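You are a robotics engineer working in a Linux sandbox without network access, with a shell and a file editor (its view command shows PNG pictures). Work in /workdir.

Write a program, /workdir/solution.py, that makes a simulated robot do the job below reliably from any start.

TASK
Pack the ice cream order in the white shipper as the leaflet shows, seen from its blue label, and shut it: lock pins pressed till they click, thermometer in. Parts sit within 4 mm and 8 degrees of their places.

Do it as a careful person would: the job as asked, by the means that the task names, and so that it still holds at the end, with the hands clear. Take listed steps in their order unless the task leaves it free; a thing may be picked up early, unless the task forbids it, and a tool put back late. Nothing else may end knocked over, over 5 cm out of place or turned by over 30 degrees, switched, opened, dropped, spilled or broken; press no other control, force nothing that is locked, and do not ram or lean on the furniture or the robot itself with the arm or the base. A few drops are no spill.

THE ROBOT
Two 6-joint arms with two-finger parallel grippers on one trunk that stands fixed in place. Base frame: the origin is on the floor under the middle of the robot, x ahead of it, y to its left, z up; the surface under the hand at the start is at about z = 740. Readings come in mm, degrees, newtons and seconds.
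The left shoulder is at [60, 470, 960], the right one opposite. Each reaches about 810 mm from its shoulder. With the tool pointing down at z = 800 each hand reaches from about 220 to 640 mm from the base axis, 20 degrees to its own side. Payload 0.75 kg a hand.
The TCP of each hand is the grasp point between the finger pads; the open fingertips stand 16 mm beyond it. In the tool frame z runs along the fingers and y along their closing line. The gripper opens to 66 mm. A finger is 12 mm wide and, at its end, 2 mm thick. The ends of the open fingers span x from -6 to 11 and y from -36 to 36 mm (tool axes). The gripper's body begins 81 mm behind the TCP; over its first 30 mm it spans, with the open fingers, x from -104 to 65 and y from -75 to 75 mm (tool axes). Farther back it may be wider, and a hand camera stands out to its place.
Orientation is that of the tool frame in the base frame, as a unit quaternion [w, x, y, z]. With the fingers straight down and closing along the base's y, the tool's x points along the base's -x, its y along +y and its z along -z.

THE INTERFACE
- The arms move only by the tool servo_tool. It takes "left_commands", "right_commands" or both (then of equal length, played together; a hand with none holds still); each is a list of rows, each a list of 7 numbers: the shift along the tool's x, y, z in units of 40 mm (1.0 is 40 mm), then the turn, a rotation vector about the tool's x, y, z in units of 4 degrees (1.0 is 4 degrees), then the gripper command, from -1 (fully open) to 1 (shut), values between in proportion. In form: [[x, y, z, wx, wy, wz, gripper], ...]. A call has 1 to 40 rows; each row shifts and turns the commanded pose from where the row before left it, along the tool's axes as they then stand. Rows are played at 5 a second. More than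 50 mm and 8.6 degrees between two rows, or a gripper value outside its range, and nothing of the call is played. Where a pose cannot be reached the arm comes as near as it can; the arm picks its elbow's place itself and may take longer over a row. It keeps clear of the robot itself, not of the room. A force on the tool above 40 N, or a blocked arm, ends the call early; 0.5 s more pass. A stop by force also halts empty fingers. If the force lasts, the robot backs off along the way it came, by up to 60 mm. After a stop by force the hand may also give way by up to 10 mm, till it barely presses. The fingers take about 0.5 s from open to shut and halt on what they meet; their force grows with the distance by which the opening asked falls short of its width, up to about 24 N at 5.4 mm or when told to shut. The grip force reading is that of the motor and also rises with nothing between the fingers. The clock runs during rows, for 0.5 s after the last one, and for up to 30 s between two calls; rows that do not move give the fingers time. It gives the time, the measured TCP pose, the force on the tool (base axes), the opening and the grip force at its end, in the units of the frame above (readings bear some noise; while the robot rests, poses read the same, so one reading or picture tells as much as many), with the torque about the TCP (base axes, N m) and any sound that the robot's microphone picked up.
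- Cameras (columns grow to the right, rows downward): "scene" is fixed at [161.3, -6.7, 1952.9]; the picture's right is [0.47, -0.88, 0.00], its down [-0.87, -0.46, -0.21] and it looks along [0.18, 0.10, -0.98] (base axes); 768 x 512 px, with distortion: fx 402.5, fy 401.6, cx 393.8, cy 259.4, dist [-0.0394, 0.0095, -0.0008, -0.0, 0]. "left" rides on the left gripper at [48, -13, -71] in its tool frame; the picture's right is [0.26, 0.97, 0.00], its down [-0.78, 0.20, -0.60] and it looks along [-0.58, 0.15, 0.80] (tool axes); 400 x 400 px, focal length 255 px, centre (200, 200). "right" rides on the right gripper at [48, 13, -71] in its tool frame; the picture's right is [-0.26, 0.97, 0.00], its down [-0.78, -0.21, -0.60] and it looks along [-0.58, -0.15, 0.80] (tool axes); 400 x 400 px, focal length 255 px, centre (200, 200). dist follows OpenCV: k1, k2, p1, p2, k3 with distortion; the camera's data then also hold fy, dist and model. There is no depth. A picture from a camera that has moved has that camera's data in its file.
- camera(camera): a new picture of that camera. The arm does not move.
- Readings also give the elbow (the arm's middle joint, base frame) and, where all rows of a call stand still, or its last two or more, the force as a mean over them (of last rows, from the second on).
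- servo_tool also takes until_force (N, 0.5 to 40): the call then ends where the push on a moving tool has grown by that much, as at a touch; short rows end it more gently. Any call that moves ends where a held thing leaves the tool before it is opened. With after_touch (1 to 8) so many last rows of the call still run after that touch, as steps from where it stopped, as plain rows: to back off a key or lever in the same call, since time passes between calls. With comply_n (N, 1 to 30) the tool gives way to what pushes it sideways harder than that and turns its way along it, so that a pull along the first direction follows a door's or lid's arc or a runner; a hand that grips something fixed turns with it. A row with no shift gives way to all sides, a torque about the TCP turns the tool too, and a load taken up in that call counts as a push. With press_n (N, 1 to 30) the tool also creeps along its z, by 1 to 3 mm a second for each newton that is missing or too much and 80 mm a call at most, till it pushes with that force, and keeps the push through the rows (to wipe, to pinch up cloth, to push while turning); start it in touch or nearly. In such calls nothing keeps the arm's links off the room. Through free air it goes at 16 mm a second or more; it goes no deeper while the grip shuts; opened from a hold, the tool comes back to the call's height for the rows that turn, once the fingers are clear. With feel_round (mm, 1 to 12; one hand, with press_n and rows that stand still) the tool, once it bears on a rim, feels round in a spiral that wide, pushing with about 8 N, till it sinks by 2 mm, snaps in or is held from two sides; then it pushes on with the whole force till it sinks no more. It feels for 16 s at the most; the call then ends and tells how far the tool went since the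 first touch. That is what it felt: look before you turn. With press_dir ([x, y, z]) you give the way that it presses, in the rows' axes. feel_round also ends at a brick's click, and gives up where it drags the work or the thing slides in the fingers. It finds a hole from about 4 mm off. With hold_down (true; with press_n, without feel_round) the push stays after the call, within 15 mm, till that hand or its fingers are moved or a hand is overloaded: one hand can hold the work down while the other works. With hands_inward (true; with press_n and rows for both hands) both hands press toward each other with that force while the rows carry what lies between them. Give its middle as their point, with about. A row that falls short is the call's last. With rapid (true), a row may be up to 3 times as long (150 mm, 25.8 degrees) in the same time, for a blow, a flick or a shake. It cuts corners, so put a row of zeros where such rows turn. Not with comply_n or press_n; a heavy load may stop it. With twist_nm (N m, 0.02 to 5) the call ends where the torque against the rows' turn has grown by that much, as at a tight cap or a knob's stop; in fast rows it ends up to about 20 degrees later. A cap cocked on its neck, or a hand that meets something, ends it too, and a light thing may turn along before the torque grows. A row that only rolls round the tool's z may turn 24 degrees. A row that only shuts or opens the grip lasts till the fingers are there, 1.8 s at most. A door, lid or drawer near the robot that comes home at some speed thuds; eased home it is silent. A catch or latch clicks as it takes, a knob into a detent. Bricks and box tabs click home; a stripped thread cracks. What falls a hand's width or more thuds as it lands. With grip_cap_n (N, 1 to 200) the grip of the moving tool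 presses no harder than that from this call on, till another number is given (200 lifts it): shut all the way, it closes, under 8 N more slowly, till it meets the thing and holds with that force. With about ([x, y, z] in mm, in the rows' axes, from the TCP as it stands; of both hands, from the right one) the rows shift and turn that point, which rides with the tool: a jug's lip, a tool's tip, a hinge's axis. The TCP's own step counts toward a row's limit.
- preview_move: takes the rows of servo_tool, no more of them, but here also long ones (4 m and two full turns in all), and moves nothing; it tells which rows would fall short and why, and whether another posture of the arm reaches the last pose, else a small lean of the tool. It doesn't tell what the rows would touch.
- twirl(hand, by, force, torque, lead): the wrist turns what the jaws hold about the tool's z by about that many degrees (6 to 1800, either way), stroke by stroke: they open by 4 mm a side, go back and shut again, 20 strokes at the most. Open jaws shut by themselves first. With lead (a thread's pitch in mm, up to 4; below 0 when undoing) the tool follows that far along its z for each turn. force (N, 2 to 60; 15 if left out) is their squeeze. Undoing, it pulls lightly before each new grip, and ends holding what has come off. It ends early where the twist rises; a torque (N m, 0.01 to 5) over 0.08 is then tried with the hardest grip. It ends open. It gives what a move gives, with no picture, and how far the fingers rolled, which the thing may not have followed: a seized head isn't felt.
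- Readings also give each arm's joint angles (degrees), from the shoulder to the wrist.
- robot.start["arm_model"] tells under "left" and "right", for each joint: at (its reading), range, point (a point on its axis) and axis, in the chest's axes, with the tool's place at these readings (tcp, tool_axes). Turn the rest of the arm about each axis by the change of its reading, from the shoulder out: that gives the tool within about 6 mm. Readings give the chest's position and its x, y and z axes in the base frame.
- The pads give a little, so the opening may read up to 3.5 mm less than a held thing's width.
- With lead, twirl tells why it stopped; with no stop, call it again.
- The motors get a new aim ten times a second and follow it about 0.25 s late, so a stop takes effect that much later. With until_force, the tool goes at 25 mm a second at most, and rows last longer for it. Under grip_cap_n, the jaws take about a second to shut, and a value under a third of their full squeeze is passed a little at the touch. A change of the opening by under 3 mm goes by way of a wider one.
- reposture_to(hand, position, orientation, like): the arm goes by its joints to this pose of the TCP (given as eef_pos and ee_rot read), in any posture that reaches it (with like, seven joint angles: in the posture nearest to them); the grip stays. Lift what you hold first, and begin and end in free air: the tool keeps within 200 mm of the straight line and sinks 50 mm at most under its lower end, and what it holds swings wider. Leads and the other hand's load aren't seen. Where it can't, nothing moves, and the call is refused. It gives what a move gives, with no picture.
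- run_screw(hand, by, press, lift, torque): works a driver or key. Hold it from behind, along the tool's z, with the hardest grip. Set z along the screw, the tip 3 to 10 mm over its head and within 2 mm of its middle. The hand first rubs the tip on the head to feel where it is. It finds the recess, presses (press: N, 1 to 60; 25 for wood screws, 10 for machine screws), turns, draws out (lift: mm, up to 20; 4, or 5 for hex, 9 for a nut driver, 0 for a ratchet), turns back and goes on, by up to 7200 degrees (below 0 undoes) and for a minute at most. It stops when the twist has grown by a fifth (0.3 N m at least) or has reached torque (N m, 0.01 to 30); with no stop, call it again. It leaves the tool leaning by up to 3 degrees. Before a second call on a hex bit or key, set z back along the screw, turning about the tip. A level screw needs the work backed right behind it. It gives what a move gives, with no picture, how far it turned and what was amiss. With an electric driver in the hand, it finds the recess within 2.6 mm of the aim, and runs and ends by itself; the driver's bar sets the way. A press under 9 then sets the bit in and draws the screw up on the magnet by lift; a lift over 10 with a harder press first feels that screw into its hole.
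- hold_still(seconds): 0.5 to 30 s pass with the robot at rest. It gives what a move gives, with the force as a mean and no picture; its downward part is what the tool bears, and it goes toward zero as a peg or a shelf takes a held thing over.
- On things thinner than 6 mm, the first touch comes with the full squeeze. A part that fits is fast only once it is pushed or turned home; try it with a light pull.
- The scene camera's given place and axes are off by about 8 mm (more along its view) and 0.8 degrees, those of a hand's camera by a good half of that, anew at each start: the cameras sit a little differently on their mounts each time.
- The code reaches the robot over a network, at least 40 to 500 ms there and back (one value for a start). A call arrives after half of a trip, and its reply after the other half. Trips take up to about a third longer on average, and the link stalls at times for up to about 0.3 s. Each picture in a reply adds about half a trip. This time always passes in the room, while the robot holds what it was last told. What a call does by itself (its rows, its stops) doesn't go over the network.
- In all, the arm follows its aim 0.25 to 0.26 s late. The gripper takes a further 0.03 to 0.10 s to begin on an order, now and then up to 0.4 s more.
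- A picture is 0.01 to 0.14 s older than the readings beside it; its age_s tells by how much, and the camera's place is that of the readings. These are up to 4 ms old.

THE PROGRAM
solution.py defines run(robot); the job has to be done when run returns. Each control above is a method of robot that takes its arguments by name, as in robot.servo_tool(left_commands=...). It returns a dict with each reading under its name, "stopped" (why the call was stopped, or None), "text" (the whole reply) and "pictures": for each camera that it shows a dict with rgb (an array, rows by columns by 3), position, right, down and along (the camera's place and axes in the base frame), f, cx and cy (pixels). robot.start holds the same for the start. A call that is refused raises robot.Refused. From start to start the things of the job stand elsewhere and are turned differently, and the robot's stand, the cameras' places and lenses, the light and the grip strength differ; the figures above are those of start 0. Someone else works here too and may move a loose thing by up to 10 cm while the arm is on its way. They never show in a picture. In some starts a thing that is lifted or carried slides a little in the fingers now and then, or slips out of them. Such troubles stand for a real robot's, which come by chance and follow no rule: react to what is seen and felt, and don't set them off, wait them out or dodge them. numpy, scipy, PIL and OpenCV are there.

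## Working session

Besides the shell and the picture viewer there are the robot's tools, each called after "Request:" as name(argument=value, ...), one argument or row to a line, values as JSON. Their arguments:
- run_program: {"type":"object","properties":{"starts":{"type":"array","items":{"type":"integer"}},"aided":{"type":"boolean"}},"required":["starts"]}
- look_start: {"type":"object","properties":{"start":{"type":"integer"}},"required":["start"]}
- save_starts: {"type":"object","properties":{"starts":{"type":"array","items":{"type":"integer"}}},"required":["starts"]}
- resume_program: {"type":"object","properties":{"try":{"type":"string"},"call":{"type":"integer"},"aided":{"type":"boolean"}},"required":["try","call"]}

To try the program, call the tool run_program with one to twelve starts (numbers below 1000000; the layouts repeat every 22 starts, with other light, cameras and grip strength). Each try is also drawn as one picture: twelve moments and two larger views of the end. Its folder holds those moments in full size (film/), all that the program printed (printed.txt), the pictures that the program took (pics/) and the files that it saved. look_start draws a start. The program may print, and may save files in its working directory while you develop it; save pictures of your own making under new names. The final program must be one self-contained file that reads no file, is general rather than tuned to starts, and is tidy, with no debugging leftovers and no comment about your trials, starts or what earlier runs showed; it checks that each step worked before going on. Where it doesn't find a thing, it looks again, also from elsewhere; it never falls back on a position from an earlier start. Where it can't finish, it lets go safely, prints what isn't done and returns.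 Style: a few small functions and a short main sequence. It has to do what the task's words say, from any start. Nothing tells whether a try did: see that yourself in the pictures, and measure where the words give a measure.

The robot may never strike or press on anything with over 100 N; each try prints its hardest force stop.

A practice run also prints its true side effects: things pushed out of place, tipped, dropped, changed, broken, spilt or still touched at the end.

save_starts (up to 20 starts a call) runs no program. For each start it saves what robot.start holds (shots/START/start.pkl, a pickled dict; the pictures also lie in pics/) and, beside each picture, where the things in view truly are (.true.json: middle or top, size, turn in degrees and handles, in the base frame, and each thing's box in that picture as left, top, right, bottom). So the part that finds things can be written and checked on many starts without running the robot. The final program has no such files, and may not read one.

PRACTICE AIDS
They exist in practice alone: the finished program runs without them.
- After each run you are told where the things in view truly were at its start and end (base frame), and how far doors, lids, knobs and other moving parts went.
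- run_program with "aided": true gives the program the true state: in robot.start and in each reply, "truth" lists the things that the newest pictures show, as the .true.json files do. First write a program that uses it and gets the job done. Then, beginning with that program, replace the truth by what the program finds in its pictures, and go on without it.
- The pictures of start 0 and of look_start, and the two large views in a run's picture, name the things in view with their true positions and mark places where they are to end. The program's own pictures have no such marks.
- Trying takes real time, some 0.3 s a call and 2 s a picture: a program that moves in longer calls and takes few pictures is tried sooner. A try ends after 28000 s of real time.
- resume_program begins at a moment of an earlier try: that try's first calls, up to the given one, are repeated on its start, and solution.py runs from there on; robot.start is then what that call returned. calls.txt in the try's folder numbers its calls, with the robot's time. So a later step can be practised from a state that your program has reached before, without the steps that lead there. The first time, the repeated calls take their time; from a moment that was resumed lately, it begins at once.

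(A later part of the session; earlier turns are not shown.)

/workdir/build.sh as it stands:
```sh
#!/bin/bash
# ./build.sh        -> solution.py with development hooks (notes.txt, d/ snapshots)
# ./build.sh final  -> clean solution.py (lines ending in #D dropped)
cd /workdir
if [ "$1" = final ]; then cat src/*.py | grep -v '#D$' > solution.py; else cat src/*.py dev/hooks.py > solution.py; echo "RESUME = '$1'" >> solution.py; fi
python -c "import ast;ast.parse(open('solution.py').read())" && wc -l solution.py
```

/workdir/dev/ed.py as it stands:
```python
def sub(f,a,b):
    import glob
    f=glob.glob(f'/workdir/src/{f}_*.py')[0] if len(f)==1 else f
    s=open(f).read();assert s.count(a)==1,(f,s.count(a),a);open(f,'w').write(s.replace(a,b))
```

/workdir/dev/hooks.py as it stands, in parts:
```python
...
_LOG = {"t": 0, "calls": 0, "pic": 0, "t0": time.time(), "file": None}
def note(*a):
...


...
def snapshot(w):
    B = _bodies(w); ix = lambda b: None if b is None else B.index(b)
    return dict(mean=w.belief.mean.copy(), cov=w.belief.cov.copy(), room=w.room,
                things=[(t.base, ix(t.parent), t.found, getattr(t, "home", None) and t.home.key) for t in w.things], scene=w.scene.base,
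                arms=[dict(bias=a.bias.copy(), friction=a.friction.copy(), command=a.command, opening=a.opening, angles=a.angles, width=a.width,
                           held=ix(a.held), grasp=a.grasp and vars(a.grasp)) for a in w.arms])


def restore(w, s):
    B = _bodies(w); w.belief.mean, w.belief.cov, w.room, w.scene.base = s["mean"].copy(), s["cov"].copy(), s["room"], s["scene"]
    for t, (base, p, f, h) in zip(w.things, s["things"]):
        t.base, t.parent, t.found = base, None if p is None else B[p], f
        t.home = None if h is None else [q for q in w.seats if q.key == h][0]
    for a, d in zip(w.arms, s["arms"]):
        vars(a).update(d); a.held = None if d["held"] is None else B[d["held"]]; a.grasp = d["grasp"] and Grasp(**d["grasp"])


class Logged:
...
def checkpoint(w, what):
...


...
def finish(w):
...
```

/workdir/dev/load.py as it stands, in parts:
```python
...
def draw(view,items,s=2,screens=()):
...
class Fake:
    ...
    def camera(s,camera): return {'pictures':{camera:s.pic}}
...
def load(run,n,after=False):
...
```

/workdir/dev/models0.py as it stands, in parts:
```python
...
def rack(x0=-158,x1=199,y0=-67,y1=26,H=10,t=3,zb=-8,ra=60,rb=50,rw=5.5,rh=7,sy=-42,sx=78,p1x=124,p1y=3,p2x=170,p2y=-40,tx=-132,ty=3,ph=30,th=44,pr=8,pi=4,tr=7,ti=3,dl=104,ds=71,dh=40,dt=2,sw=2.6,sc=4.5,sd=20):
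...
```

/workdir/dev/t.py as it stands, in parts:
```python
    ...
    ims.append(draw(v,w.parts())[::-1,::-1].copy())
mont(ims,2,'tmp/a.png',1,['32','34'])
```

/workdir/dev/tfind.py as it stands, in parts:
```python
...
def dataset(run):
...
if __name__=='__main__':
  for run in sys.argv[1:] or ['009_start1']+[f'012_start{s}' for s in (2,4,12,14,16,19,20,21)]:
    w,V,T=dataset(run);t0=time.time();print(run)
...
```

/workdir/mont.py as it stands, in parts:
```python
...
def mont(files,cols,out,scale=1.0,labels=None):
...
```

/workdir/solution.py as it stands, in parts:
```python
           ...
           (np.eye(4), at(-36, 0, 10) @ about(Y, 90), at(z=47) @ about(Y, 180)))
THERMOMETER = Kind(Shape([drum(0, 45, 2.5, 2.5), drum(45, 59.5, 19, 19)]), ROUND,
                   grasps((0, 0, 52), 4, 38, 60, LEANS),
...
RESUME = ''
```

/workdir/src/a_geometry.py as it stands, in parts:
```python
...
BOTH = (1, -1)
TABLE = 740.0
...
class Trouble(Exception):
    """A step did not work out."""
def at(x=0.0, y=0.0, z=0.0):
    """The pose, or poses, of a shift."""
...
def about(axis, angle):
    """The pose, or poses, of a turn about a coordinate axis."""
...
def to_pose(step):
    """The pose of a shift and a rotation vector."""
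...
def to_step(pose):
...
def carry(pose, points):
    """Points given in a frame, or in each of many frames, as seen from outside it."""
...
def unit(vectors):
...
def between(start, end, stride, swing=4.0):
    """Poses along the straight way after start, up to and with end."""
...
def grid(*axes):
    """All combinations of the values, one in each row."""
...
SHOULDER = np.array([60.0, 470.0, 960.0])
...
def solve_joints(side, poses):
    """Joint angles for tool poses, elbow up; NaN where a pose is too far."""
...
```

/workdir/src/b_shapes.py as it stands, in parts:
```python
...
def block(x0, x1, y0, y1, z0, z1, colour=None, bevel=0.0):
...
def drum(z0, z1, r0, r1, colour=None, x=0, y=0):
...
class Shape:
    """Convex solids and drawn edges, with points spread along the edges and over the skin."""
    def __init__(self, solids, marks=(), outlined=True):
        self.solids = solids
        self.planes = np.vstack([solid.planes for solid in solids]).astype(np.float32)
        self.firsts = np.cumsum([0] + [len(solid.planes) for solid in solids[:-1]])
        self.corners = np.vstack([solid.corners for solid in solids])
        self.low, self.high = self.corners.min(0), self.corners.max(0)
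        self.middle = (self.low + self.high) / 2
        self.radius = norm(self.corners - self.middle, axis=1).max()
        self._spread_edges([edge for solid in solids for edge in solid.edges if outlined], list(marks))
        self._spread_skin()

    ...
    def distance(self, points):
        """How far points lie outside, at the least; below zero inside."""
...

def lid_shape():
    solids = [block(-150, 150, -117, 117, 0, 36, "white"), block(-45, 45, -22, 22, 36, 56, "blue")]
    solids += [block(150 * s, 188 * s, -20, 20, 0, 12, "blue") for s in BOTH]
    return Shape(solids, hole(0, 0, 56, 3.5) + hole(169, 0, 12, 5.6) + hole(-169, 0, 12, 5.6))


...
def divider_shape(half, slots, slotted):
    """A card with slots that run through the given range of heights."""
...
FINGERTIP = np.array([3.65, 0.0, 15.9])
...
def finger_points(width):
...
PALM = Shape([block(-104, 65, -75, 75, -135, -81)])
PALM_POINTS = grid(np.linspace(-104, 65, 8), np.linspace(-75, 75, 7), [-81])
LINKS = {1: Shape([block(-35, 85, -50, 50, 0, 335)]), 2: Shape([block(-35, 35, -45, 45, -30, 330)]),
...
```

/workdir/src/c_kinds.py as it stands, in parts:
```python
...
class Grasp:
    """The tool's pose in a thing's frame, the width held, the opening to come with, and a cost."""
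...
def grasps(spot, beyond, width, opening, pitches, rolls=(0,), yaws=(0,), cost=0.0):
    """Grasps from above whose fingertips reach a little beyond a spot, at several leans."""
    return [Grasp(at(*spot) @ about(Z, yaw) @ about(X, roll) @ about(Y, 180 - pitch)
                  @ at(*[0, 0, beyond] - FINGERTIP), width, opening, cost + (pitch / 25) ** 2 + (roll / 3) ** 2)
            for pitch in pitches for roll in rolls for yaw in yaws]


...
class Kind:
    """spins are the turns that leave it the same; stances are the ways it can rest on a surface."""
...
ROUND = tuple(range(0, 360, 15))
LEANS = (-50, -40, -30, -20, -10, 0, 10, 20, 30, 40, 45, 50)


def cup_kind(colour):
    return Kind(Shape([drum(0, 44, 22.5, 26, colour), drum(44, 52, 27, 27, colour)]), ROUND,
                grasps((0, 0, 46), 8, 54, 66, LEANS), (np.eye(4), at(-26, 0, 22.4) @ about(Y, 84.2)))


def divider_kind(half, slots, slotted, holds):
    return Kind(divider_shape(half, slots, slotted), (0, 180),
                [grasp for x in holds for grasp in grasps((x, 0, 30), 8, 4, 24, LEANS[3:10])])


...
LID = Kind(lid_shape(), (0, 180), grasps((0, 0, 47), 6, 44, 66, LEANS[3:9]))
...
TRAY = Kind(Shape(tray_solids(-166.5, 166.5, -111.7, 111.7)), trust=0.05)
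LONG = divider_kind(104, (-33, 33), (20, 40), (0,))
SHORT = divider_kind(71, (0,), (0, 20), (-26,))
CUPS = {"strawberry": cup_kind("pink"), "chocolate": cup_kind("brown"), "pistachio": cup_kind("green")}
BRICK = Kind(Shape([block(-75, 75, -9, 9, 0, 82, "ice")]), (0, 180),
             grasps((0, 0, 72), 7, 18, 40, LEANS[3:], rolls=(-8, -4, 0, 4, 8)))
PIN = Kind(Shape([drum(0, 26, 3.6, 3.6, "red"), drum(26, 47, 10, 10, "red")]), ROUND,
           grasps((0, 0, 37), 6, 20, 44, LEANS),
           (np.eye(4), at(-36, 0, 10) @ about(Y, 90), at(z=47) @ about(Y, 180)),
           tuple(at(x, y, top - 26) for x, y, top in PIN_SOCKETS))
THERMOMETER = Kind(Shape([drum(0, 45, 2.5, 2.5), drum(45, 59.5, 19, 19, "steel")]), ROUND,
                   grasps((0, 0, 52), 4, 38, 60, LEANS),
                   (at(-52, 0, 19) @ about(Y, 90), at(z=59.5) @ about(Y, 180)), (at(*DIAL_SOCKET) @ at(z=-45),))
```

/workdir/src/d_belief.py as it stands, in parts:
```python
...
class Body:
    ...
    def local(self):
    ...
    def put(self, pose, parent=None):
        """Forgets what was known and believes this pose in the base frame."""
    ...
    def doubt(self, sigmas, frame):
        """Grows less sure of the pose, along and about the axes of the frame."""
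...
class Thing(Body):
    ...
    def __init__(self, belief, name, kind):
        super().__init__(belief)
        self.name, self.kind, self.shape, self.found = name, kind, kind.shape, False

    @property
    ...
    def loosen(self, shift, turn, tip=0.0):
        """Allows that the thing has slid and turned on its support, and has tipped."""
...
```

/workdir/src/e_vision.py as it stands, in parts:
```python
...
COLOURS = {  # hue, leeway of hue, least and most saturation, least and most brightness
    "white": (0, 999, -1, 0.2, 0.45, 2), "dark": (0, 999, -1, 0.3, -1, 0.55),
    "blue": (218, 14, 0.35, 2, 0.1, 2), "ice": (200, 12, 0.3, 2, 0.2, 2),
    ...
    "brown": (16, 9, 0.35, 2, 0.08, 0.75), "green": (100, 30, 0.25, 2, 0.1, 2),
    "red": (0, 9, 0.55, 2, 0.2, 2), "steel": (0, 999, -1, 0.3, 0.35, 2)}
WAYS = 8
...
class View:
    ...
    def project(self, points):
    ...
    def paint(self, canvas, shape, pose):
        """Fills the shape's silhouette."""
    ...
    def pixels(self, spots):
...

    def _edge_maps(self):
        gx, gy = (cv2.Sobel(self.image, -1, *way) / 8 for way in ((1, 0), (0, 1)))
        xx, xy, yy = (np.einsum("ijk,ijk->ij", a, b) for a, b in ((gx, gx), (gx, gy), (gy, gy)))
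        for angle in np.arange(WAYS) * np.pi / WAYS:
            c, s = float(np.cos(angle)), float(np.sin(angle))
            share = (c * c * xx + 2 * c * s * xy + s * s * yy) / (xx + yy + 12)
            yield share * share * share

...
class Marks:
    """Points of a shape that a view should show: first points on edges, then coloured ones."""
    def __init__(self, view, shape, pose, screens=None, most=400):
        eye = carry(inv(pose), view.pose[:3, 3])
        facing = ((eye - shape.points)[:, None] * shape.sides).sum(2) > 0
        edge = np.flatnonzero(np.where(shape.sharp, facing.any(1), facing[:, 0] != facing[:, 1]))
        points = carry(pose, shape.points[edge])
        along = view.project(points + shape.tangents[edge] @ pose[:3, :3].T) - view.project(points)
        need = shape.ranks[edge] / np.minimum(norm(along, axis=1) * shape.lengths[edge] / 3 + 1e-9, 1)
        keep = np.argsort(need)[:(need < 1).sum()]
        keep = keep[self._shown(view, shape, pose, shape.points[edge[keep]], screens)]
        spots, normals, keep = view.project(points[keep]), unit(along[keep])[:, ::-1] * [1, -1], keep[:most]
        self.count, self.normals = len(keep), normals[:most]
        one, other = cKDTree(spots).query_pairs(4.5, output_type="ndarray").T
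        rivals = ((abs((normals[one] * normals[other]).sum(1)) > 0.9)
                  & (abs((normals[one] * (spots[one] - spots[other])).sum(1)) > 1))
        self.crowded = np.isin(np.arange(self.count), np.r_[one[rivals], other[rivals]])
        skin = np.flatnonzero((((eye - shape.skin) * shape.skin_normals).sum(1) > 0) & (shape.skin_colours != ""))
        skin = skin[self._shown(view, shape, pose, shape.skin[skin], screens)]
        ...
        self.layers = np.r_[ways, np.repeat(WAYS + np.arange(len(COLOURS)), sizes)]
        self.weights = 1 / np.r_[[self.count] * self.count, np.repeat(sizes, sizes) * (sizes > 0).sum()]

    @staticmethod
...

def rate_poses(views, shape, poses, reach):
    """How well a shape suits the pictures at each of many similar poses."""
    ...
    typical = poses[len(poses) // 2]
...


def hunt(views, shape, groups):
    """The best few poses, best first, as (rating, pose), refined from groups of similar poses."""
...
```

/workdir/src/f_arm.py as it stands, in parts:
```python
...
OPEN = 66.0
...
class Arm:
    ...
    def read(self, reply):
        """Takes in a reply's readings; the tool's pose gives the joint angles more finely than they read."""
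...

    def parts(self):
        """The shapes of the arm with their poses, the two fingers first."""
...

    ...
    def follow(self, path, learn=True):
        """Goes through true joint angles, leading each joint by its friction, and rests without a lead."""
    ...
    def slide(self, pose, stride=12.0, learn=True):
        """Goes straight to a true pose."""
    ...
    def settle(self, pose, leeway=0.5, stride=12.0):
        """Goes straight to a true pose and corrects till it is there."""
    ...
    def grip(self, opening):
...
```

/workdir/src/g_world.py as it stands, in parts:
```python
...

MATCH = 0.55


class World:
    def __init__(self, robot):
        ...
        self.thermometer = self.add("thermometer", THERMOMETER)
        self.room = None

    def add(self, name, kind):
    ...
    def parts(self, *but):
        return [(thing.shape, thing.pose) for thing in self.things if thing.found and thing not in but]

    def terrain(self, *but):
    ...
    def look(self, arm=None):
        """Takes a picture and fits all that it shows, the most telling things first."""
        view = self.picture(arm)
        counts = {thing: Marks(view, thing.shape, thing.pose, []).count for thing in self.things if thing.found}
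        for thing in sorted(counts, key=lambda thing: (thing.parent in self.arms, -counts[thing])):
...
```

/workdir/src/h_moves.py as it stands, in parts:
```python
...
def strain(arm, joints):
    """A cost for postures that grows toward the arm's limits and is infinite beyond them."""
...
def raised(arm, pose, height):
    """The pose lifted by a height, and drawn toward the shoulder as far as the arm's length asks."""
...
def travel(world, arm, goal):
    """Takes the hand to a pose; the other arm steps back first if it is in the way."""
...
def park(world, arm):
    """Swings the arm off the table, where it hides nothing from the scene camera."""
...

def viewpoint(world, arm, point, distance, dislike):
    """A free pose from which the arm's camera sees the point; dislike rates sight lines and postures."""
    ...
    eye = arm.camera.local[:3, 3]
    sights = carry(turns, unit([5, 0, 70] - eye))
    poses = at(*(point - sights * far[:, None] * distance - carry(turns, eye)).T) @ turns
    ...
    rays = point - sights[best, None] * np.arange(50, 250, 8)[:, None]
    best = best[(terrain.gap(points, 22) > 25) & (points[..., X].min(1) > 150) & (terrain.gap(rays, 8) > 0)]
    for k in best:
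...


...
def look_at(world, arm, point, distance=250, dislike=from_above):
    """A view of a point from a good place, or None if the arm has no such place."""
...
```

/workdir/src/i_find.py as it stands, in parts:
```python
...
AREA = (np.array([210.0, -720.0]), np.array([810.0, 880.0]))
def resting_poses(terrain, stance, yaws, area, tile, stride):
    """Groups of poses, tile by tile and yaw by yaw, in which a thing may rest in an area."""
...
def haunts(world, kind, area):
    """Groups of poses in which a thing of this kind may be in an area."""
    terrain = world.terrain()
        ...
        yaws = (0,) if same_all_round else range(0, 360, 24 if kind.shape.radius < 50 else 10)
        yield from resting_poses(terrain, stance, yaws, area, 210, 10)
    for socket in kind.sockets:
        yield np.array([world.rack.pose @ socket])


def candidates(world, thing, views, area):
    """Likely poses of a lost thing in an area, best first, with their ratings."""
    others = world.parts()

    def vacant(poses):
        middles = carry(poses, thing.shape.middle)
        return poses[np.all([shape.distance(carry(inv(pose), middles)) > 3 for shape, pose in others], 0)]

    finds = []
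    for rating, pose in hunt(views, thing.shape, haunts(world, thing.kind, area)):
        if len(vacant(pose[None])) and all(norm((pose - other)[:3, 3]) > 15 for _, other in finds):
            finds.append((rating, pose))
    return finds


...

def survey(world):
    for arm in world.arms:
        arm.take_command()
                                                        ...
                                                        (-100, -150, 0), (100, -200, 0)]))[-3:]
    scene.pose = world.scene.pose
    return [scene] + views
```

```bash
cd /workdir && python - <<'E'
exec(open('dev/ed.py').read())
sub('c','drum(45, 59.5, 19, 19, "steel")','drum(45, 59.5, 19, 19, "white")')
sub('e',''', "steel": (0, 999, -1, 0.3, 0.35, 2)}''','}')
sub('e','"white": (0, 999, -1, 0.2, 0.45, 2)','"white": (0, 999, -1, 0.28, 0.42, 2)')
sub('e','''    def _edge_maps(self):''','''    def discount(self, parts):
        """Takes out of the cues what the known shapes explain."""
        self._cues = {}
        cues, explained = self.cues(-1), np.zeros((WAYS, *self.clear.shape), np.uint8)
        for shape, pose in parts:
            marks, inside = Marks(self, shape, pose, [], 3000), np.zeros_like(explained[0])
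            spots = self.pixels(self.project(carry(pose, marks.points[:marks.count])))
            for turn in (-1, 0, 1):
                explained[((marks.layers[:marks.count] + turn) % WAYS, *spots)] = 1
            self.paint(inside, shape, pose)
            inside = self.clear & (inside > 0)
            if inside.any():
                cues[WAYS:, inside] *= 1 - np.median(cues[WAYS:, inside], 1, keepdims=True)
        cues[:WAYS] *= [1 - 0.7 * cv2.dilate(layer, np.ones((5, 5), np.uint8)) for layer in explained]

    def _edge_maps(self):''')
sub('i','''    others = world.parts()

    def vacant(poses):
        middles = carry(poses, thing.shape.middle)
        return poses[np.all([shape.distance(carry(inv(pose), middles)) > 3 for shape, pose in others], 0)]

    finds = []
    for rating, pose in hunt(views, thing.shape, haunts(world, thing.kind, area)):
        if len(vacant(pose[None])) and all(norm((pose - other)[:3, 3]) > 15 for _, other in finds):
            finds.append((rating, pose))
    return finds
''','''    finds, taken = [], world.parts()
    for view in views:
        view.discount(taken)
    for rating, pose in hunt(views, thing.shape, haunts(world, thing.kind, area)):
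        if all(shape.distance(carry(inv(place) @ pose, thing.shape.middle)) > 3 for shape, place in taken):
            finds.append((rating, pose))
            taken.append((thing.shape, pose))
    return finds
''')
E
(timeout 570 python dev/tfind.py 012_start2 012_start19 012_start20 012_start4 009_start1 > tmp/o1 &  timeout 570 python dev/tfind.py 012_start12 012_start14 012_start16 012_start21 > tmp/o2; wait); cat tmp/o1 tmp/o2 | sed 's/stcu11.*chcu13//; s/picu15.*picu16//'
```

```text
012_start2
    0.46:1 0.46:2 |   chcu14 0.49:1 |    0.56:3 |   lopi17 0.44:999 0.30:999 0.24:999 |   lopi18 0.49:999 0.25:999 |   th19 0.49:452 0.48:157 0.46:154 |53
012_start19
    0.51:11 0.45:12 |   chcu14 0.44:11 |    0.59:11 |   lopi17 0.49:999 0.42:999 0.17:999 |   lopi18 0.44:999 0.16:999 |   th19 0.48:347 0.48:573 0.47:553 |47
012_start20
    0.48:3 0.48:2 |   chcu14 0.49:3 |    0.57:5 |   lopi17 0.41:999 0.34:999 0.20:999 |   lopi18 0.35:999 0.18:999 |   th19 0.45:177 0.43:2 0.42:502 |53
012_start4
    0.43:3 0.40:1 |   chcu14 0.40:0 |    0.55:0 |   lopi17 0.37:999 0.36:999 0.17:999 |   lopi18 0.35:999 0.18:999 0.18:999 |   th19 0.52:342 0.51:440 0.51:402 |55
009_start1
    0.42:7 0.40:8 |   chcu14 0.40:8 |    0.59:7 |   lopi17 0.29:999 0.28:999 0.15:999 |   lopi18 0.28:999 0.14:999 |   th19 0.55:504 0.51:7 0.50:489 |68
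012_start12
    0.55:7 0.50:3 |   chcu14 0.50:3 |    0.63:5 |   lopi17 0.45:999 0.34:999 |   lopi18 0.35:999 0.18:999 |   th19 0.55:349 0.52:347 0.51:304 |55
012_start14
    0.43:7 0.31:6 |   chcu14 0.33:6 |    0.65:4 |   lopi17 0.36:999 0.34:999 0.18:999 |   lopi18 0.35:999 0.15:999 |   th19 0.48:649 0.48:566 0.48:628 |50
012_start16
    0.45:9 0.42:6 |   chcu14 0.43:6 |    0.51:6 |   lopi17 0.33:999 0.32:999 |   lopi18 0.31:999 |   th19 0.60:2 0.48:26 0.47:21 |49
012_start21
    0.45:9 0.42:7 |   chcu14 0.41:7 |    0.56:5 |   lopi17 0.38:999 0.38:999 0.21:999 |   lopi18 0.38:999 0.17:999 0.16:999 |   th19 0.53:569 0.48:141 0.48:413 |55
```

```bash
cd /workdir && cat > dev/tth.py <<'E'
__name__='x';exec(open('/workdir/dev/tfind.py').read())
ims=[]
for run in sys.argv[1:] or ['009_start1']+[f'012_start{s}' for s in (2,4,12,14,16,19,20,21)]:
    w,V,T=dataset(run);t=w.thermometer;q=[q for q in T if 'therm' in q['name']][0];off=w.dividers[0].middle-[q for q in T if 'long' in q['name']][0]['centre']
    for c,k in zip(w.cups,[k for f in CUPS for k in T if f in k['name']]): c.put(at(*k['centre']+off-[0,0,26]));c.found=True
    t0=time.time();f=candidates(w,t,V,AREA);c=q['centre']+off
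    print(run,round(time.time()-t0),[(round(float(r),2),carry(p,t.shape.middle).round().astype(int).tolist() if norm(c-carry(p,t.shape.middle))>15 else ('OK',round(p[2,2]),q['tilt'])) for r,p in f[:4]])
    for v in V[:4]:
        u=v.project(c[None])[0];k=45*v.lens[0,0]/norm(c-v.pose[:3,3]);ims.append(cv2.resize(cv2.getRectSubPix(v.image.clip(0,255).astype(np.uint8)[:,:,::-1].copy(),(int(2*k),)*2,tuple(np.clip(u,0,767))),(130,130),interpolation=cv2.INTER_CUBIC))
mont(ims,12,'tmp/a.png',1,['']*len(ims))
E
timeout 570 python dev/tth.py
```

```text
009_start1 8 [(0.51, ('OK', 0, 93)), (0.43, [244, -384, 759]), (0.4, [737, 571, 759]), (0.35, [239, -390, 759])]
012_start2 8 [(0.53, [802, 398, 759]), (0.47, [207, 347, 759]), (0.44, [208, 322, 759]), (0.4, [242, 664, 759])]
012_start4 8 [(0.52, [264, 204, 759]), (0.51, [308, 6, 759]), (0.51, [265, 0, 759]), (0.51, [295, 249, 759])]
012_start12 8 [(0.53, [193, 405, 759]), (0.52, [203, 404, 759]), (0.51, [225, 433, 759]), (0.48, [274, 787, 759])]
012_start14 8 [(0.48, [843, 711, 759]), (0.48, [842, 745, 759]), (0.47, [799, 670, 759]), (0.47, [801, 654, 759])]
012_start16 7 [(0.6, ('OK', -1, 180)), (0.47, [275, 95, 759]), (0.47, [251, 140, 759]), (0.46, [243, 138, 759])]
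012_start19 8 [(0.49, [175, 673, 759]), (0.49, [753, 740, 759]), (0.49, [186, 676, 759]), (0.4, [186, 301, 759])]
012_start20 7 [(0.5, [294, 633, 759]), (0.44, ('OK', 0, 93)), (0.4, [282, 659, 770]), (0.36, [247, 705, 759])]
012_start21 6 [(0.51, [219, 332, 759]), (0.49, [848, 643, 759]), (0.47, [751, 415, 759]), (0.46, [236, 365, 759])]
```

View /workdir/tmp/a.png

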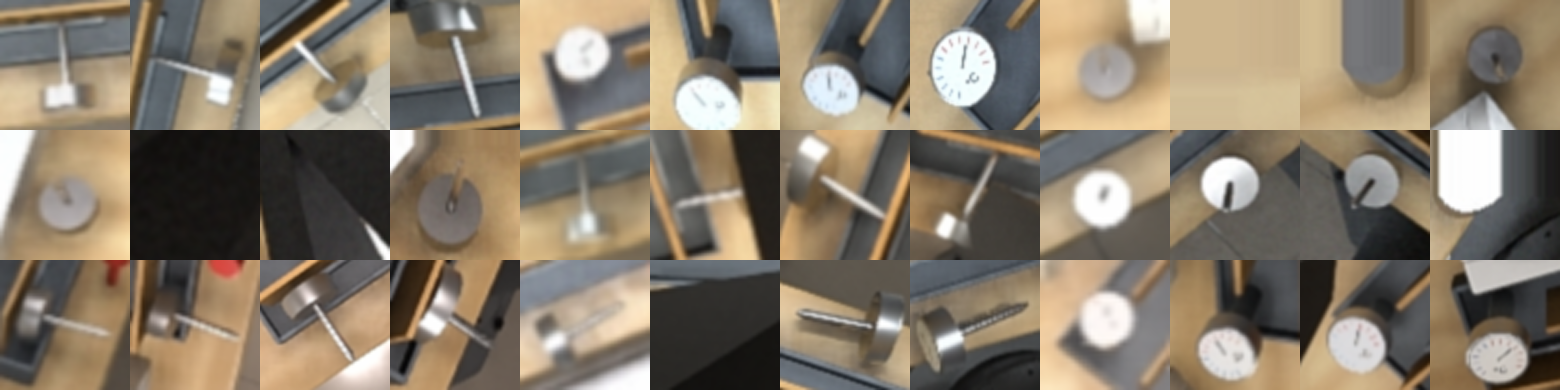

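```bash
cd /workdir && python - <<'E'
exec(open('dev/ed.py').read())
sub('c','drum(45, 59.5, 19, 19, "white")','drum(45, 59.5, 19, 19)')
sub('e','''        self.weights = 1 / np.r_[[self.count] * self.count, np.repeat(sizes, sizes) * (sizes > 0).sum()]
''','''        rarity = np.bincount(ways, minlength=WAYS)[ways] ** -0.5
        self.weights = np.r_[rarity / rarity.sum(), 1 / (np.repeat(sizes, sizes) * (sizes > 0).sum())]
''')
sub('i','''    """Groups of poses in which a thing of this kind may be in an area."""''','''    """For each stance and socket, the groups of poses in which a thing may be in an area."""''')
sub('i','yield from resting_poses(terrain, stance, yaws, area, 210, 10)','yield resting_poses(terrain, stance, yaws, area, 210, 10)')
sub('i','yield np.array([world.rack.pose @ socket])','yield [np.array([world.rack.pose @ socket])]')
sub('i','''    for rating, pose in hunt(views, thing.shape, haunts(world, thing.kind, area)):
''','''    hits = [hit for groups in haunts(world, thing.kind, area) for hit in hunt(views, thing.shape, groups)]
    for rating, pose in sorted(hits, key=lambda hit: -hit[0]):
''')
E
(timeout 570 python dev/tth.py 012_start2 012_start19 012_start20 012_start4 009_start1 > tmp/o1 &  timeout 570 python dev/tth.py 012_start12 012_start14 012_start16 012_start21 > tmp/o2; wait); cat tmp/o1 tmp/o2
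```

```text
012_start2 7 [(0.41, [363, 323, 824]), (0.28, [464, -454, 770]), (0.25, [482, -486, 759]), (0.23, [802, 446, 759])]
012_start19 6 [(0.27, ('OK', 0, 93)), (0.24, [446, -450, 770]), (0.22, [298, 280, 759]), (0.22, [378, 954, 759])]
012_start20 7 [(0.34, ('OK', 0, 93)), (0.3, [309, 342, 759]), (0.21, [826, 683, 770]), (0.2, [640, -474, 770])]
012_start4 6 [(0.44, ('OK', -1, 180)), (0.31, [306, 811, 759]), (0.28, [819, 392, 759]), (0.23, [526, 555, 795])]
009_start1 6 [(0.37, ('OK', 0, 93)), (0.26, [293, 297, 759]), (0.2, [517, -399, 770]), (0.2, [313, 154, 759])]
012_start12 7 [(0.43, ('OK', -1, 180)), (0.27, [494, -322, 759]), (0.24, [498, -315, 759]), (0.23, [492, -340, 759])]
012_start14 6 [(0.36, ('OK', 0, 93)), (0.23, [511, -405, 770]), (0.23, [477, 570, 806]), (0.22, [804, 668, 759])]
012_start16 6 [(0.49, ('OK', -1, 180)), (0.26, [799, 307, 759]), (0.24, [374, -603, 770]), (0.22, [363, -662, 759])]
012_start21 7 [(0.37, [358, 323, 824]), (0.27, [472, -444, 770]), (0.24, [601, -537, 770]), (0.22, [757, 415, 759])]
```

```bash
cd /workdir && python - <<'E'
exec(open('dev/ed.py').read())
sub('b','''        self.middle = (self.low + self.high) / 2
''','''        self.middle = (self.low + self.high) / 2
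        self.bulk = max((solid.corners for solid in solids), key=lambda corners: np.ptp(corners, 0).prod()).mean(0)
''')
sub('i','carry(inv(place) @ pose, thing.shape.middle)','carry(inv(place) @ pose, thing.shape.bulk)')
sub('dev/tth.py',"    for v in V[:4]:\n        u=","    if len(sys.argv)>1: ims+=[cv2.resize(draw(v,w.parts()+[(t.shape,f[0][1],(0,255,0))]),(520,520)) for v in V[1:4]];continue\n    for v in V[:4]:\n        u=")
sub('dev/tth.py',"mont(ims,12,","mont(ims,12 if len(sys.argv)<2 else 3,")
E
timeout 570 python dev/tth.py 012_start2 
```

```text
012_start2 7 [(0.47, ('OK', 1, 0)), (0.28, [464, -454, 770]), (0.25, [482, -486, 759]), (0.23, [802, 446, 759])]
```

View /workdir/tmp/a.png

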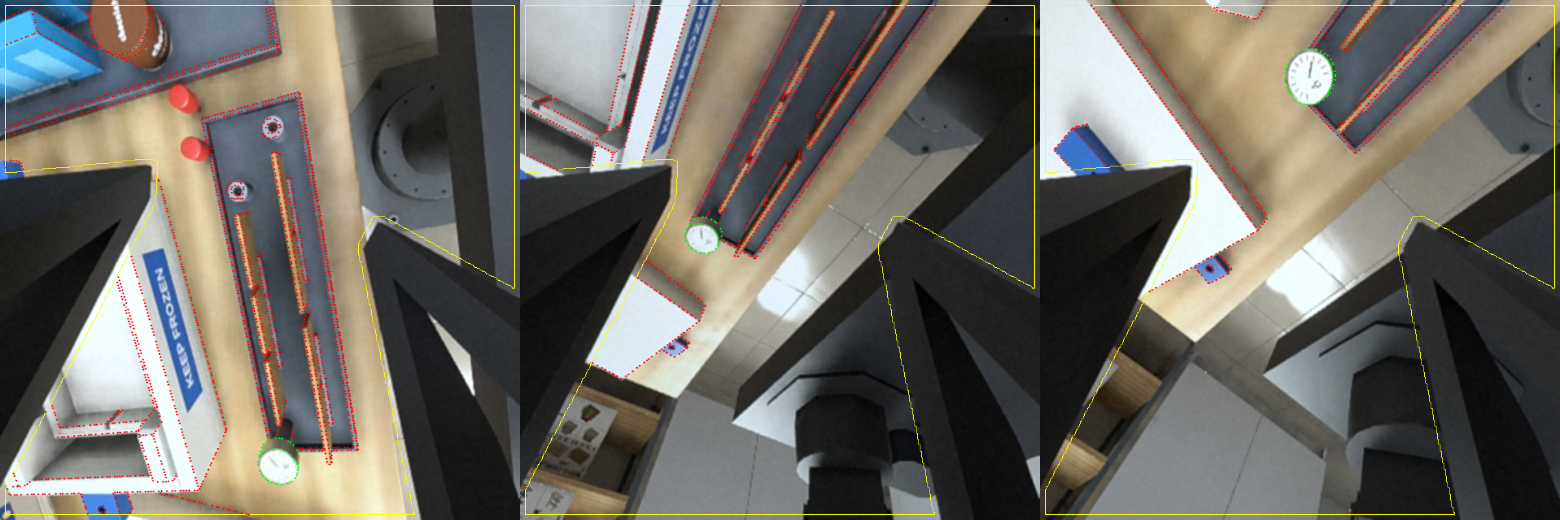

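```bash
cd /workdir && python - <<'E'
exec(open('dev/ed.py').read())
sub('b','PALM_POINTS = grid(np.linspace(-104, 65, 8), np.linspace(-75, 75, 7), [-81])','PALM_POINTS = np.vstack([grid(np.linspace(-104, 65, 8), np.linspace(-75, 75, 7), [-81]), grid([52], [-15, 15], [-69])])')
sub('c','grasps((0, 0, 46), 8, 54, 66, LEANS)','grasps((0, 0, 46), 7, 54, 66, LEANS)')
sub('c','grasps((0, 0, 72), 7, 18, 40,','grasps((0, 0, 76), 6, 18, 40,')
sub('c','grasps((0, 0, 37), 6, 20, 44, LEANS)','grasps((0, 0, 37), 5, 20, 44, ALL_LEANS)')
sub('c','grasps((0, 0, 52), 4, 38, 60, LEANS)','grasps((0, 0, 52), 5, 38, 58, ALL_LEANS)')
sub('c','''LEANS = (-50, -40, -30, -20, -10, 0, 10, 20, 30, 40, 45, 50)
''','''LEANS = (-50, -40, -30, -20, -10, 0, 10, 20, 30, 40, 45, 50)
ALL_LEANS = (-140, -135, -130, -90, -45, *LEANS, 90, 130, 135, 140, 180)
''')
sub('c','width, opening, cost + (pitch / 25) ** 2 + (roll / 3) ** 2)','width, opening, cost + (roll / 3) ** 2)')
sub('c','Kind(divider_shape(half, slots, slotted), (0, 180),\n                [grasp for x in holds for grasp in grasps((x, 0, 30), 8, 4, 24, LEANS[3:10])])','Kind(divider_shape(half, slots, slotted), (0, 180), grasps((hold, 0, 30), 8, 4, 24, LEANS[3:10]))')
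sub('c','slotted, holds)','slotted, hold)')
sub('c','(20, 40), (0,))','(20, 40), 0)')
sub('c','(0, 20), (-26,))','(0, 20), -26)')
sub('d','''        self.name, self.kind, self.shape, self.found = name, kind, kind.shape, False
''','''        self.name, self.kind, self.shape, self.found, self.home = name, kind, kind.shape, False, None
''')
sub('g','''MATCH = 0.55

''','''@dataclass(eq=False)
class Place:
    """Where a thing of a kind may rest, on a host or on the table, and how deep the way in is."""
    kind: Kind
    host: Thing
    local: np.ndarray
    depth: float

    @property
    def pose(self):
        return self.host.pose @ self.local if self.host else self.local

    def misfit(self, pose):
        """How far a thing with this pose is from the place, and by what angle."""
        offset, middle = inv(self.pose) @ pose, self.kind.shape.middle
        cosine = offset[Z, Z] if self.kind.spins == ROUND else min(offset[Z, Z], abs(offset[X, X]))
        return norm(carry(offset, middle) - middle), np.degrees(np.arccos(np.clip(cosine, -1, 1)))


def leaflet(shipper, lid):
    """The seats in the leaflet's order. The label is on the shipper's -y side, so -x is its left."""
    across = about(Z, 90)
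    return ([Place(LONG, shipper, at(z=18), 28)]
            + [Place(SHORT, shipper, at(33 * s, 0, 18) @ across, 40) for s in BOTH]
            + [Place(CUPS[flavour], shipper, at(x, 33.5 * s, 18), 44)
               for flavour, x in (("strawberry", -66.5), ("chocolate", 0), ("pistachio", 66.5)) for s in BOTH]
            + [Place(BRICK, shipper, at(0, 88.5 * s, 18), 79) for s in BOTH]
            + [Place(BRICK, shipper, at(121.5 * s, 0, 18) @ across, 79) for s in BOTH]
            + [Place(LID, shipper, at(z=85), 15)]
            + [Place(PIN, shipper, at(169 * s, 0, 71), 26) for s in BOTH]
            + [Place(THERMOMETER, lid, at(z=11), 45)])


MATCH = 0.55

''')
sub('g','        self.room = None\n','        self.seats, self.room = leaflet(self.shipper, self.lid), None\n')
sub('g','''        return [(thing.shape, thing.pose) for thing in self.things if thing.found and thing not in but]
''','''        return [(thing.shape, thing.pose) for thing in self.known() if thing not in but]
''')
sub('g','''    def parts(self''','''    def known(self):
        return [thing for thing in self.things if thing.found and getattr(thing.parent, "found", True)]

    def parts(self''')
sub('g','for thing in self.things if thing.found}','for thing in self.known()}')
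sub('h','(points[..., X].min(1) > 150)','(abs(points[..., X] - 445).max(1) < 295)')
sub('dev/hooks.py','getattr(t, "home", None) and t.home.key','t.home and w.seats.index(t.home)')
sub('dev/hooks.py','[q for q in w.seats if q.key == h][0]','w.seats[h]')
sub('i','''    scene.pose = world.scene.pose
    return [scene] + views
''','''    scene.pose = world.scene.pose
    for thing in world.cups + world.pins + [world.thermometer]:
        if not find(world, thing, [scene] + views, AREA):
            find_again(world, thing)
    find_label(world)
    corners = np.vstack([carry(thing.pose, thing.shape.corners) for thing in world.things[:4]])[:, :2]
    world.room = corners.min(0), corners.max(0)
''')
sub('i','''def survey(world):
''','''def inspect(world, point, distance, dislike=from_above):
    """A view of a point by the nearer arm, else by the other."""
    for arm in world.arms[::1 if point[Y] > 0 else -1]:
        view = None if arm.held else look_at(world, arm, point, distance, dislike)
        if view:
            return view
    return world.look()


def aslant(sights, joints):
    return 8 * abs(sights[:, Z] + 0.8)


def find(world, thing, views, area):
    """Looks closely at the likeliest places of a thing till one proves right."""
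    before = thing.pose
    for rating, pose in candidates(world, thing, views, area)[:3]:
        note("candidate", thing.name, rating, to_step(pose))  #D
        if thing is world.shipper and pose[:3, X] @ before[:3, X] < 0:
            pose = pose @ about(Z, 180)
        thing.put(pose)
        thing.loosen(6, 5, 3)
        thing.found = True
        view = inspect(world, thing.middle, 150 + thing.shape.radius, aslant)
        if view.matches.get(thing) and colour_share(view, thing.shape, thing.pose, world.parts(thing)) > 0.3:
            return True
        thing.found = False
    thing.put(before)
    return False


def find_again(world, thing):
    """Searches for a thing near its last place, then all over the table."""
    last = np.r_[np.clip(thing.middle[:2], *AREA), TABLE]
    views = [inspect(world, last, 380), inspect(world, last, 380, aslant)]
    if find(world, thing, views, (last[:2] - 210, last[:2] + 200)):
        return
    for _ in range(2):
        views = [inspect(world, point, 400) for point in grid([350, 550], range(-400, 700, 250), [TABLE])]
        for arm in world.arms:
            park(world, arm)
        if find(world, thing, [world.look()] + views, AREA):
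            return
    raise Trouble(f"the {thing.name} is not to be found")


def find_label(world):
    """Turns the shipper's frame so that the blue label is on its -y side."""
    shipper = world.shipper
    poses = sorted(shipper.pose @ about(Z, [0, 180]), key=lambda pose: -pose[X, Y] - pose[Y, Y])
    for pose in poses * 2:
        shipper.put(pose)
        shipper.loosen(3, 1)
        wanted = unit(pose[:3, :3] @ [0, 1, -1])
        view = inspect(world, carry(pose, LABEL.middle), 280, lambda sights, _: 6 * norm(sights - wanted, axis=1))
        if colour_share(view, LABEL, shipper.pose, world.parts(shipper) + [(LID.shape, pose @ at(z=49))]) > 0.4:
            return
    raise Trouble("the shipper's label is not to be seen")


def survey(world):
    """Finds everything, and learns the arms' errors on the way."""
''')
sub('b','''def lid_shape():''','''LABEL = Shape([block(-80, 80, -118.5, -118, 28, 68, "blue")])


def lid_shape():''')
sub('e','''def rate_poses(''','''def colour_share(view, shape, pose, screens):
    """How much of the shape shows its own colour."""
    marks = Marks(view, shape, pose, screens)
    spots = view.pixels(view.project(carry(pose, marks.points[marks.count:])))
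    shares = view.cues(-1)[(marks.layers[marks.count:], *spots)]
    note("colour", len(shares), shares.sum())  #D
    return shares.sum() / max(len(shares), 8) if any(shape.skin_colours) else 1.0


def rate_poses(''')
E
cat > src/j_plan.py <<'E'
# ---------------------------------------------------------------- choosing grasps and places

HOP = 4.0


def effort(arm, kind, choices, poses, lift):
    """Tool poses for each pose, spin and grasp, and the strain of holding and lifting there."""
    tools = poses[..., None, None, :, :] @ about(Z, kind.spins)[:, None] @ [grasp.pose for grasp in choices]
    low, high = (strain(arm, solve_joints(arm.side, at(z=height) @ tools)) for height in (0, lift))
    lean = np.degrees(np.arccos(np.clip(-tools[..., Z, Z], -1, 1)))
    return tools, (low + high) / 2 + np.where(lean < 56, np.square(lean / 35), np.inf) + [
        grasp.cost / 2 for grasp in choices]


def options(arm, kind, choices, pose, lift, terrain, opening):
    """The cost of each spin and grasp for holding a thing at a pose, with the hand's room counted in."""
    tools, costs = effort(arm, kind, choices, pose, lift)
    usable = np.isfinite(costs)
    fingers, palm = carry(tools[usable], finger_points(opening)), carry(tools[usable], PALM_POINTS)
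    for points, margin, gap, cost in ((fingers, 1, -3, np.inf), (fingers, 1, 1, 6), (fingers, 4, 1, 1.5),
                                      (fingers, 9, 1, 0.7), (palm, 16, 4, np.inf), (palm, 22, 14, 1)):
        costs[usable] += np.where(terrain.gap(points, margin) < gap, cost, 0)
    return costs


def taking(arm, thing, pose, terrain):
    choices = thing.kind.grasps
    return options(arm, thing.kind, choices, pose, 30, terrain, choices[0].opening)


def leaving(arm, choices, place, terrain):
    return options(arm, place.kind, choices, place.pose, place.depth + 12, terrain, choices[0].width + 6)


def outline(shape):
    """Points that must stay over everything when the shape rests or slides on the table."""
    points = shape.points[::3].copy()
    points[:, Z] = np.maximum(points[:, Z] - 8, 0.5)
    return points


def free_places(world, thing, terrain, arms):
    """Places to set a thing aside, those first that the arms reach best."""
    kind = thing.kind
    places = [Place(kind, world.rack, socket, thing.shape.solids[0].corners[:, Z].max()) for socket in kind.sockets]
    places = [place for place in places if terrain.gap(carry(place.pose, [thing.shape.bulk]), 9) > 0]
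    spots = grid(*(np.arange(low + 30, high - 30, 15) for low, high in zip(*world.room)))
    spots = spots[np.argsort(sum(np.square(norm(spots - SHOULDER[:2] * [1, arm.side], axis=1) - 430) for arm in arms))]
    heights = terrain.height(spots)
    level = (heights < TABLE + 10) & (terrain.height(spots, 22) < heights + 2)
    turns = [about(Z, yaw) @ stance for stance, yaws in kind.asides for yaw in yaws]
    for (x, y), height in zip(spots[level], heights[level]):
        for pose in at(x, y, height) @ np.reshape(turns, (-1, 4, 4)):
            points = carry(pose, thing.shape.points[::3])
            inside = (points[:, :2] > world.room[0]).all() and (points[:, :2] < world.room[1]).all()
            if inside and terrain.height(points, 12).max() < height + 2 < terrain.height(points).min() + 4:
                places.append(Place(kind, None, pose, 0))
        if len(places) > 80:
            break
    return places


def plan(world, thing, place):
    """The arm, the grasp and the target of the next move: to the place or, if need be, to one between."""
    terrain, kind = world.terrain(thing), thing.kind
    starts = {arm: taking(arm, thing, thing.pose, terrain) for arm in world.arms}
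    ends = {arm: leaving(arm, kind.grasps, place, terrain).min(0) for arm in world.arms}
    moves = [(starts[arm] + ends[arm], arm, place) for arm in world.arms]
    giver, taker = (min(world.arms, key=lambda arm: costs[arm].min()) for costs in (starts, ends))
    if min(move[0].min() for move in moves) > starts[giver].min() + ends[taker].min() + HOP:
        for stage in free_places(world, thing, terrain, (giver, taker)):
            onward = (taking(taker, thing, stage.pose, terrain) + ends[taker]).min() + HOP
            moves.append((starts[giver] + leaving(giver, kind.grasps, stage, terrain).min(0) + onward, giver, stage))
    costs, arm, target = min(moves, key=lambda move: move[0].min())
    note("plan", thing.name, arm.name, costs.min(), "direct" if target is place else to_step(target.pose))  #D
    return arm, cheapest_grasp(thing, costs), target


def cheapest_grasp(thing, costs):
    if not np.isfinite(costs.min()):
        raise Trouble(f"the {thing.name} cannot be grasped as it lies")
    spin, index = np.unravel_index(costs.argmin(), costs.shape)
    grasp = thing.kind.grasps[index]
    return Grasp(about(Z, thing.kind.spins[spin]) @ grasp.pose, grasp.width, grasp.opening, 0)


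E
cat > src/k_skills.py <<'E'
# ---------------------------------------------------------------- picking up and putting down

def stand_off(arm, pose):
    return raised(arm, pose @ at(z=-30), 35)


def lose(thing, why):
    thing.put(thing.pose)
    thing.found = False
    raise Trouble(f"the {thing.name} {why}")


def confirm(world, arm, thing):
    """Looks at a thing, which has to be where it is believed to be."""
    if world.look(arm).matches.get(thing) is False:
        thing.loosen(8, 3)
        if not world.look(arm).matches.get(thing):
            lose(thing, "has moved")


def check_hold(arm):
    """Makes sure that the fingers still hold the thing, and allows that it has slid in them."""
    thing = arm.held
    if not -3.9 < arm.width - arm.grasp.width < 3 or arm.width < 0.6:
        arm.held = None
        lose(thing, "is not in the hand")
    thing.doubt([1.5, 0.4, 1.5, 1.5, 3, 1], arm.pose @ at(*FINGERTIP) @ at(z=-4))


def pick(world, arm, thing, grasp):
    arm.opening = OPEN
    travel(world, arm, stand_off(arm, thing.pose @ grasp.pose))
    thing.loosen(2, 1)
    confirm(world, arm, thing)
    arm.opening = grasp.opening
    arm.slide(raised(arm, thing.pose @ grasp.pose, 28))
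    thing.loosen(1, 0.5)
    confirm(world, arm, thing)
    arm.settle(thing.pose @ grasp.pose, 1.2, 8)
    note("at grasp", to_step(inv(thing.pose @ grasp.pose) @ arm.pose), arm.joints)  #D
    arm.grip(grasp.width + 8)
    arm.grip(0)
    note("gripped", arm.width)  #D
    tip = grasp.pose @ at(*FINGERTIP)
    slip = to_step(inv(thing.pose @ tip) @ arm.pose @ at(*FINGERTIP)) * [1, 0, 1, 1, 1, 0]
    thing.put(arm.pose @ at(*FINGERTIP) @ inv(tip @ to_pose(slip)), arm)
    arm.held, arm.grasp, thing.home = thing, grasp, None
    check_hold(arm)


def watch(world, arm, point):
    """Has an idle arm look at a point from the side."""
    sight = unit(point - arm.camera.pose[:3, 3])
    aside = norm(sight - arm.pose[:3, :3] @ unit(FOCUS - arm.camera.local[:3, 3]))
    if aside < 0.2 and -0.75 < sight[Z] < -0.4 and norm(point - arm.camera.pose[:3, 3]) < 400:
        return world.look(arm)
    return look_at(world, arm, point, 290, lambda sights, _: 14 * abs(sights[:, Z] + 0.6))


def wiggle(arm, pose, centre, size):
    """Bears down toward a pose while circling and twisting about it."""
    beat = np.arange(1, 29) * np.pi / 3.5
    swell = size * np.minimum(beat / 12, 1)
    poses = (at(*centre) @ at(swell * np.cos(beat), swell * np.sin(beat))
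             @ about(Z, 0.4 * swell * np.sin(0.6 * beat)) @ at(*-centre) @ pose)
    path = solve_joints(arm.side, poses)
    arm.follow(path[np.isfinite(path).all(1)], learn=False)


def lower(arm, goal):
    """Lets the held thing down to a pose step by step, and works it in where it catches."""
    thing, catches = arm.held, 0
    while catches < 4:
        height = (thing.pose - goal)[Z, 3]
        aim = at(z=height - 14 if height > 16 else -4) @ goal @ inv(thing.local)
        arm.slide(aim, 5, learn=False)
        left = (thing.pose - goal)[Z, 3]
        note("lower", to_step(inv(goal) @ thing.pose))  #D
        if left < 2:
            return True
        if height - left < min(6, height / 2):
            catches += 1
            wiggle(arm, at(z=left - 10) @ goal @ inv(thing.local), thing.middle, 1 + catches)
            note("wiggled", to_step(inv(goal) @ thing.pose))  #D
    return False


def release(world, arm, host=None):
    """Opens a little, draws the hand clear and looks how the thing has come to rest."""
    thing = arm.held
    thing.put(thing.pose, host)
    thing.loosen(2, 2, 3)
    arm.grip(arm.grasp.width + 7)
    arm.held = None
    arm.slide(raised(arm, arm.pose, 26), 6)
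    arm.slide(stand_off(arm, arm.pose), 20)
    arm.grip(OPEN)
    if host:
        host.loosen(2, 1)
    world.look(arm.other)
    confirm(world, arm, thing)


def put(world, arm, place):
    """Carries the held thing to a place, lines it up by sight and sets it in."""
    thing = arm.held
    hold = Grasp(inv(thing.local), arm.grasp.width, arm.grasp.opening, 0)
    costs = leaving(arm, [hold, arm.grasp], place, world.terrain()).min(1)
    spin = about(Z, thing.kind.spins[costs.argmin()])

    def over(height):
        return raised(arm, place.pose @ spin @ inv(thing.local), place.depth + height)

    travel(world, arm, over(25))
    for _ in range(3):
        for height in (18, 7):
            check_hold(arm)
            if place.host:
                place.host.loosen(2, 1)
                watch(world, arm.other, thing.pose[:3, 3])
            confirm(world, arm, place.host or thing)
            arm.settle(over(height), height / 9)
            note("over", to_step(inv(place.pose @ spin) @ thing.pose), "in hand", to_step(thing.local @ arm.grasp.pose))  #D
        if lower(arm, place.pose @ spin):
            return release(world, arm, place.host)
        arm.slide(over(25), 6)
    raise Trouble(f"the {thing.name} does not go in")


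def sits(thing, place):
    distance, angle = place.misfit(thing.pose)
    note("misfit", thing.name, distance, angle)  #D
    return distance < 3.3 and angle < 6


def bring(world, thing, place):
    """Gets a thing to a place, and makes good what goes wrong on the way."""
    for _ in range(3):
        checkpoint(world, thing.name)  #D
        arm, grasp, target = plan(world, thing, place)
        pick(world, arm, thing, grasp)
        put(world, arm, target)
        if sits(thing, place):
            return
    raise Trouble(f"the {thing.name} could not be brought to its place")


E
cat > src/z_main.py <<'E'
def pack(world):
    if world.room is None:
        survey(world)
    for seat in world.seats:
        if all(thing.home is not seat for thing in world.things):
            spare = [thing for thing in world.things if thing.kind is seat.kind and not thing.home]
            thing = max(spare, key=lambda thing: thing.middle[Y])
            bring(world, thing, seat)
            thing.home = seat
            verdict(world, thing, seat)  #D


def run(robot):
    robot = Logged(robot)  #D
    world = World(robot)
    resume(robot, world)  #D
    try:
        pack(world)
    except Trouble as trouble:
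        print(trouble)
        note("TROUBLE", trouble)  #D
    finish(world)  #D
E
cat >> dev/hooks.py <<'E'


def resume(robot, w):
    robot.world = w
    if RESUME:
        run, n = RESUME.split(":"); restore(w, pickle.load(open(f"/workdir/runs/{run}/d/cp{n}.pkl", "rb"))); _LOG["calls"] = int(n)


def verdict(w, t, seat):
    T = w.robot.truth or []; S = [q for q in T if "insulated" in q["name"]]; c = [q for q in T if all(k in q["name"] for k in t.name.split())]
    if S and c:
        P = at(*S[0]["centre"][:2], 740) @ about(Z, S[0]["yaw"]); m = carry(P @ inv(w.shipper.pose) @ seat.pose, t.shape.middle); q = min(c, key=lambda q: norm(q["centre"] - m))
        note("VERDICT", t.name, P[:3, :3].T @ (q["centre"] - m), "tilt", q["tilt"])
    else: note("VERDICT", t.name)
E
python - <<'E'
exec(open('dev/ed.py').read())
sub('h','unit([5, 0, 70] - eye)','unit(FOCUS - eye)')
sub('h','''def viewpoint(''','''FOCUS = np.array([12.0, 0.0, 70.0])


def viewpoint(''')
E
./build.sh
```

```text
1621 solution.py
```

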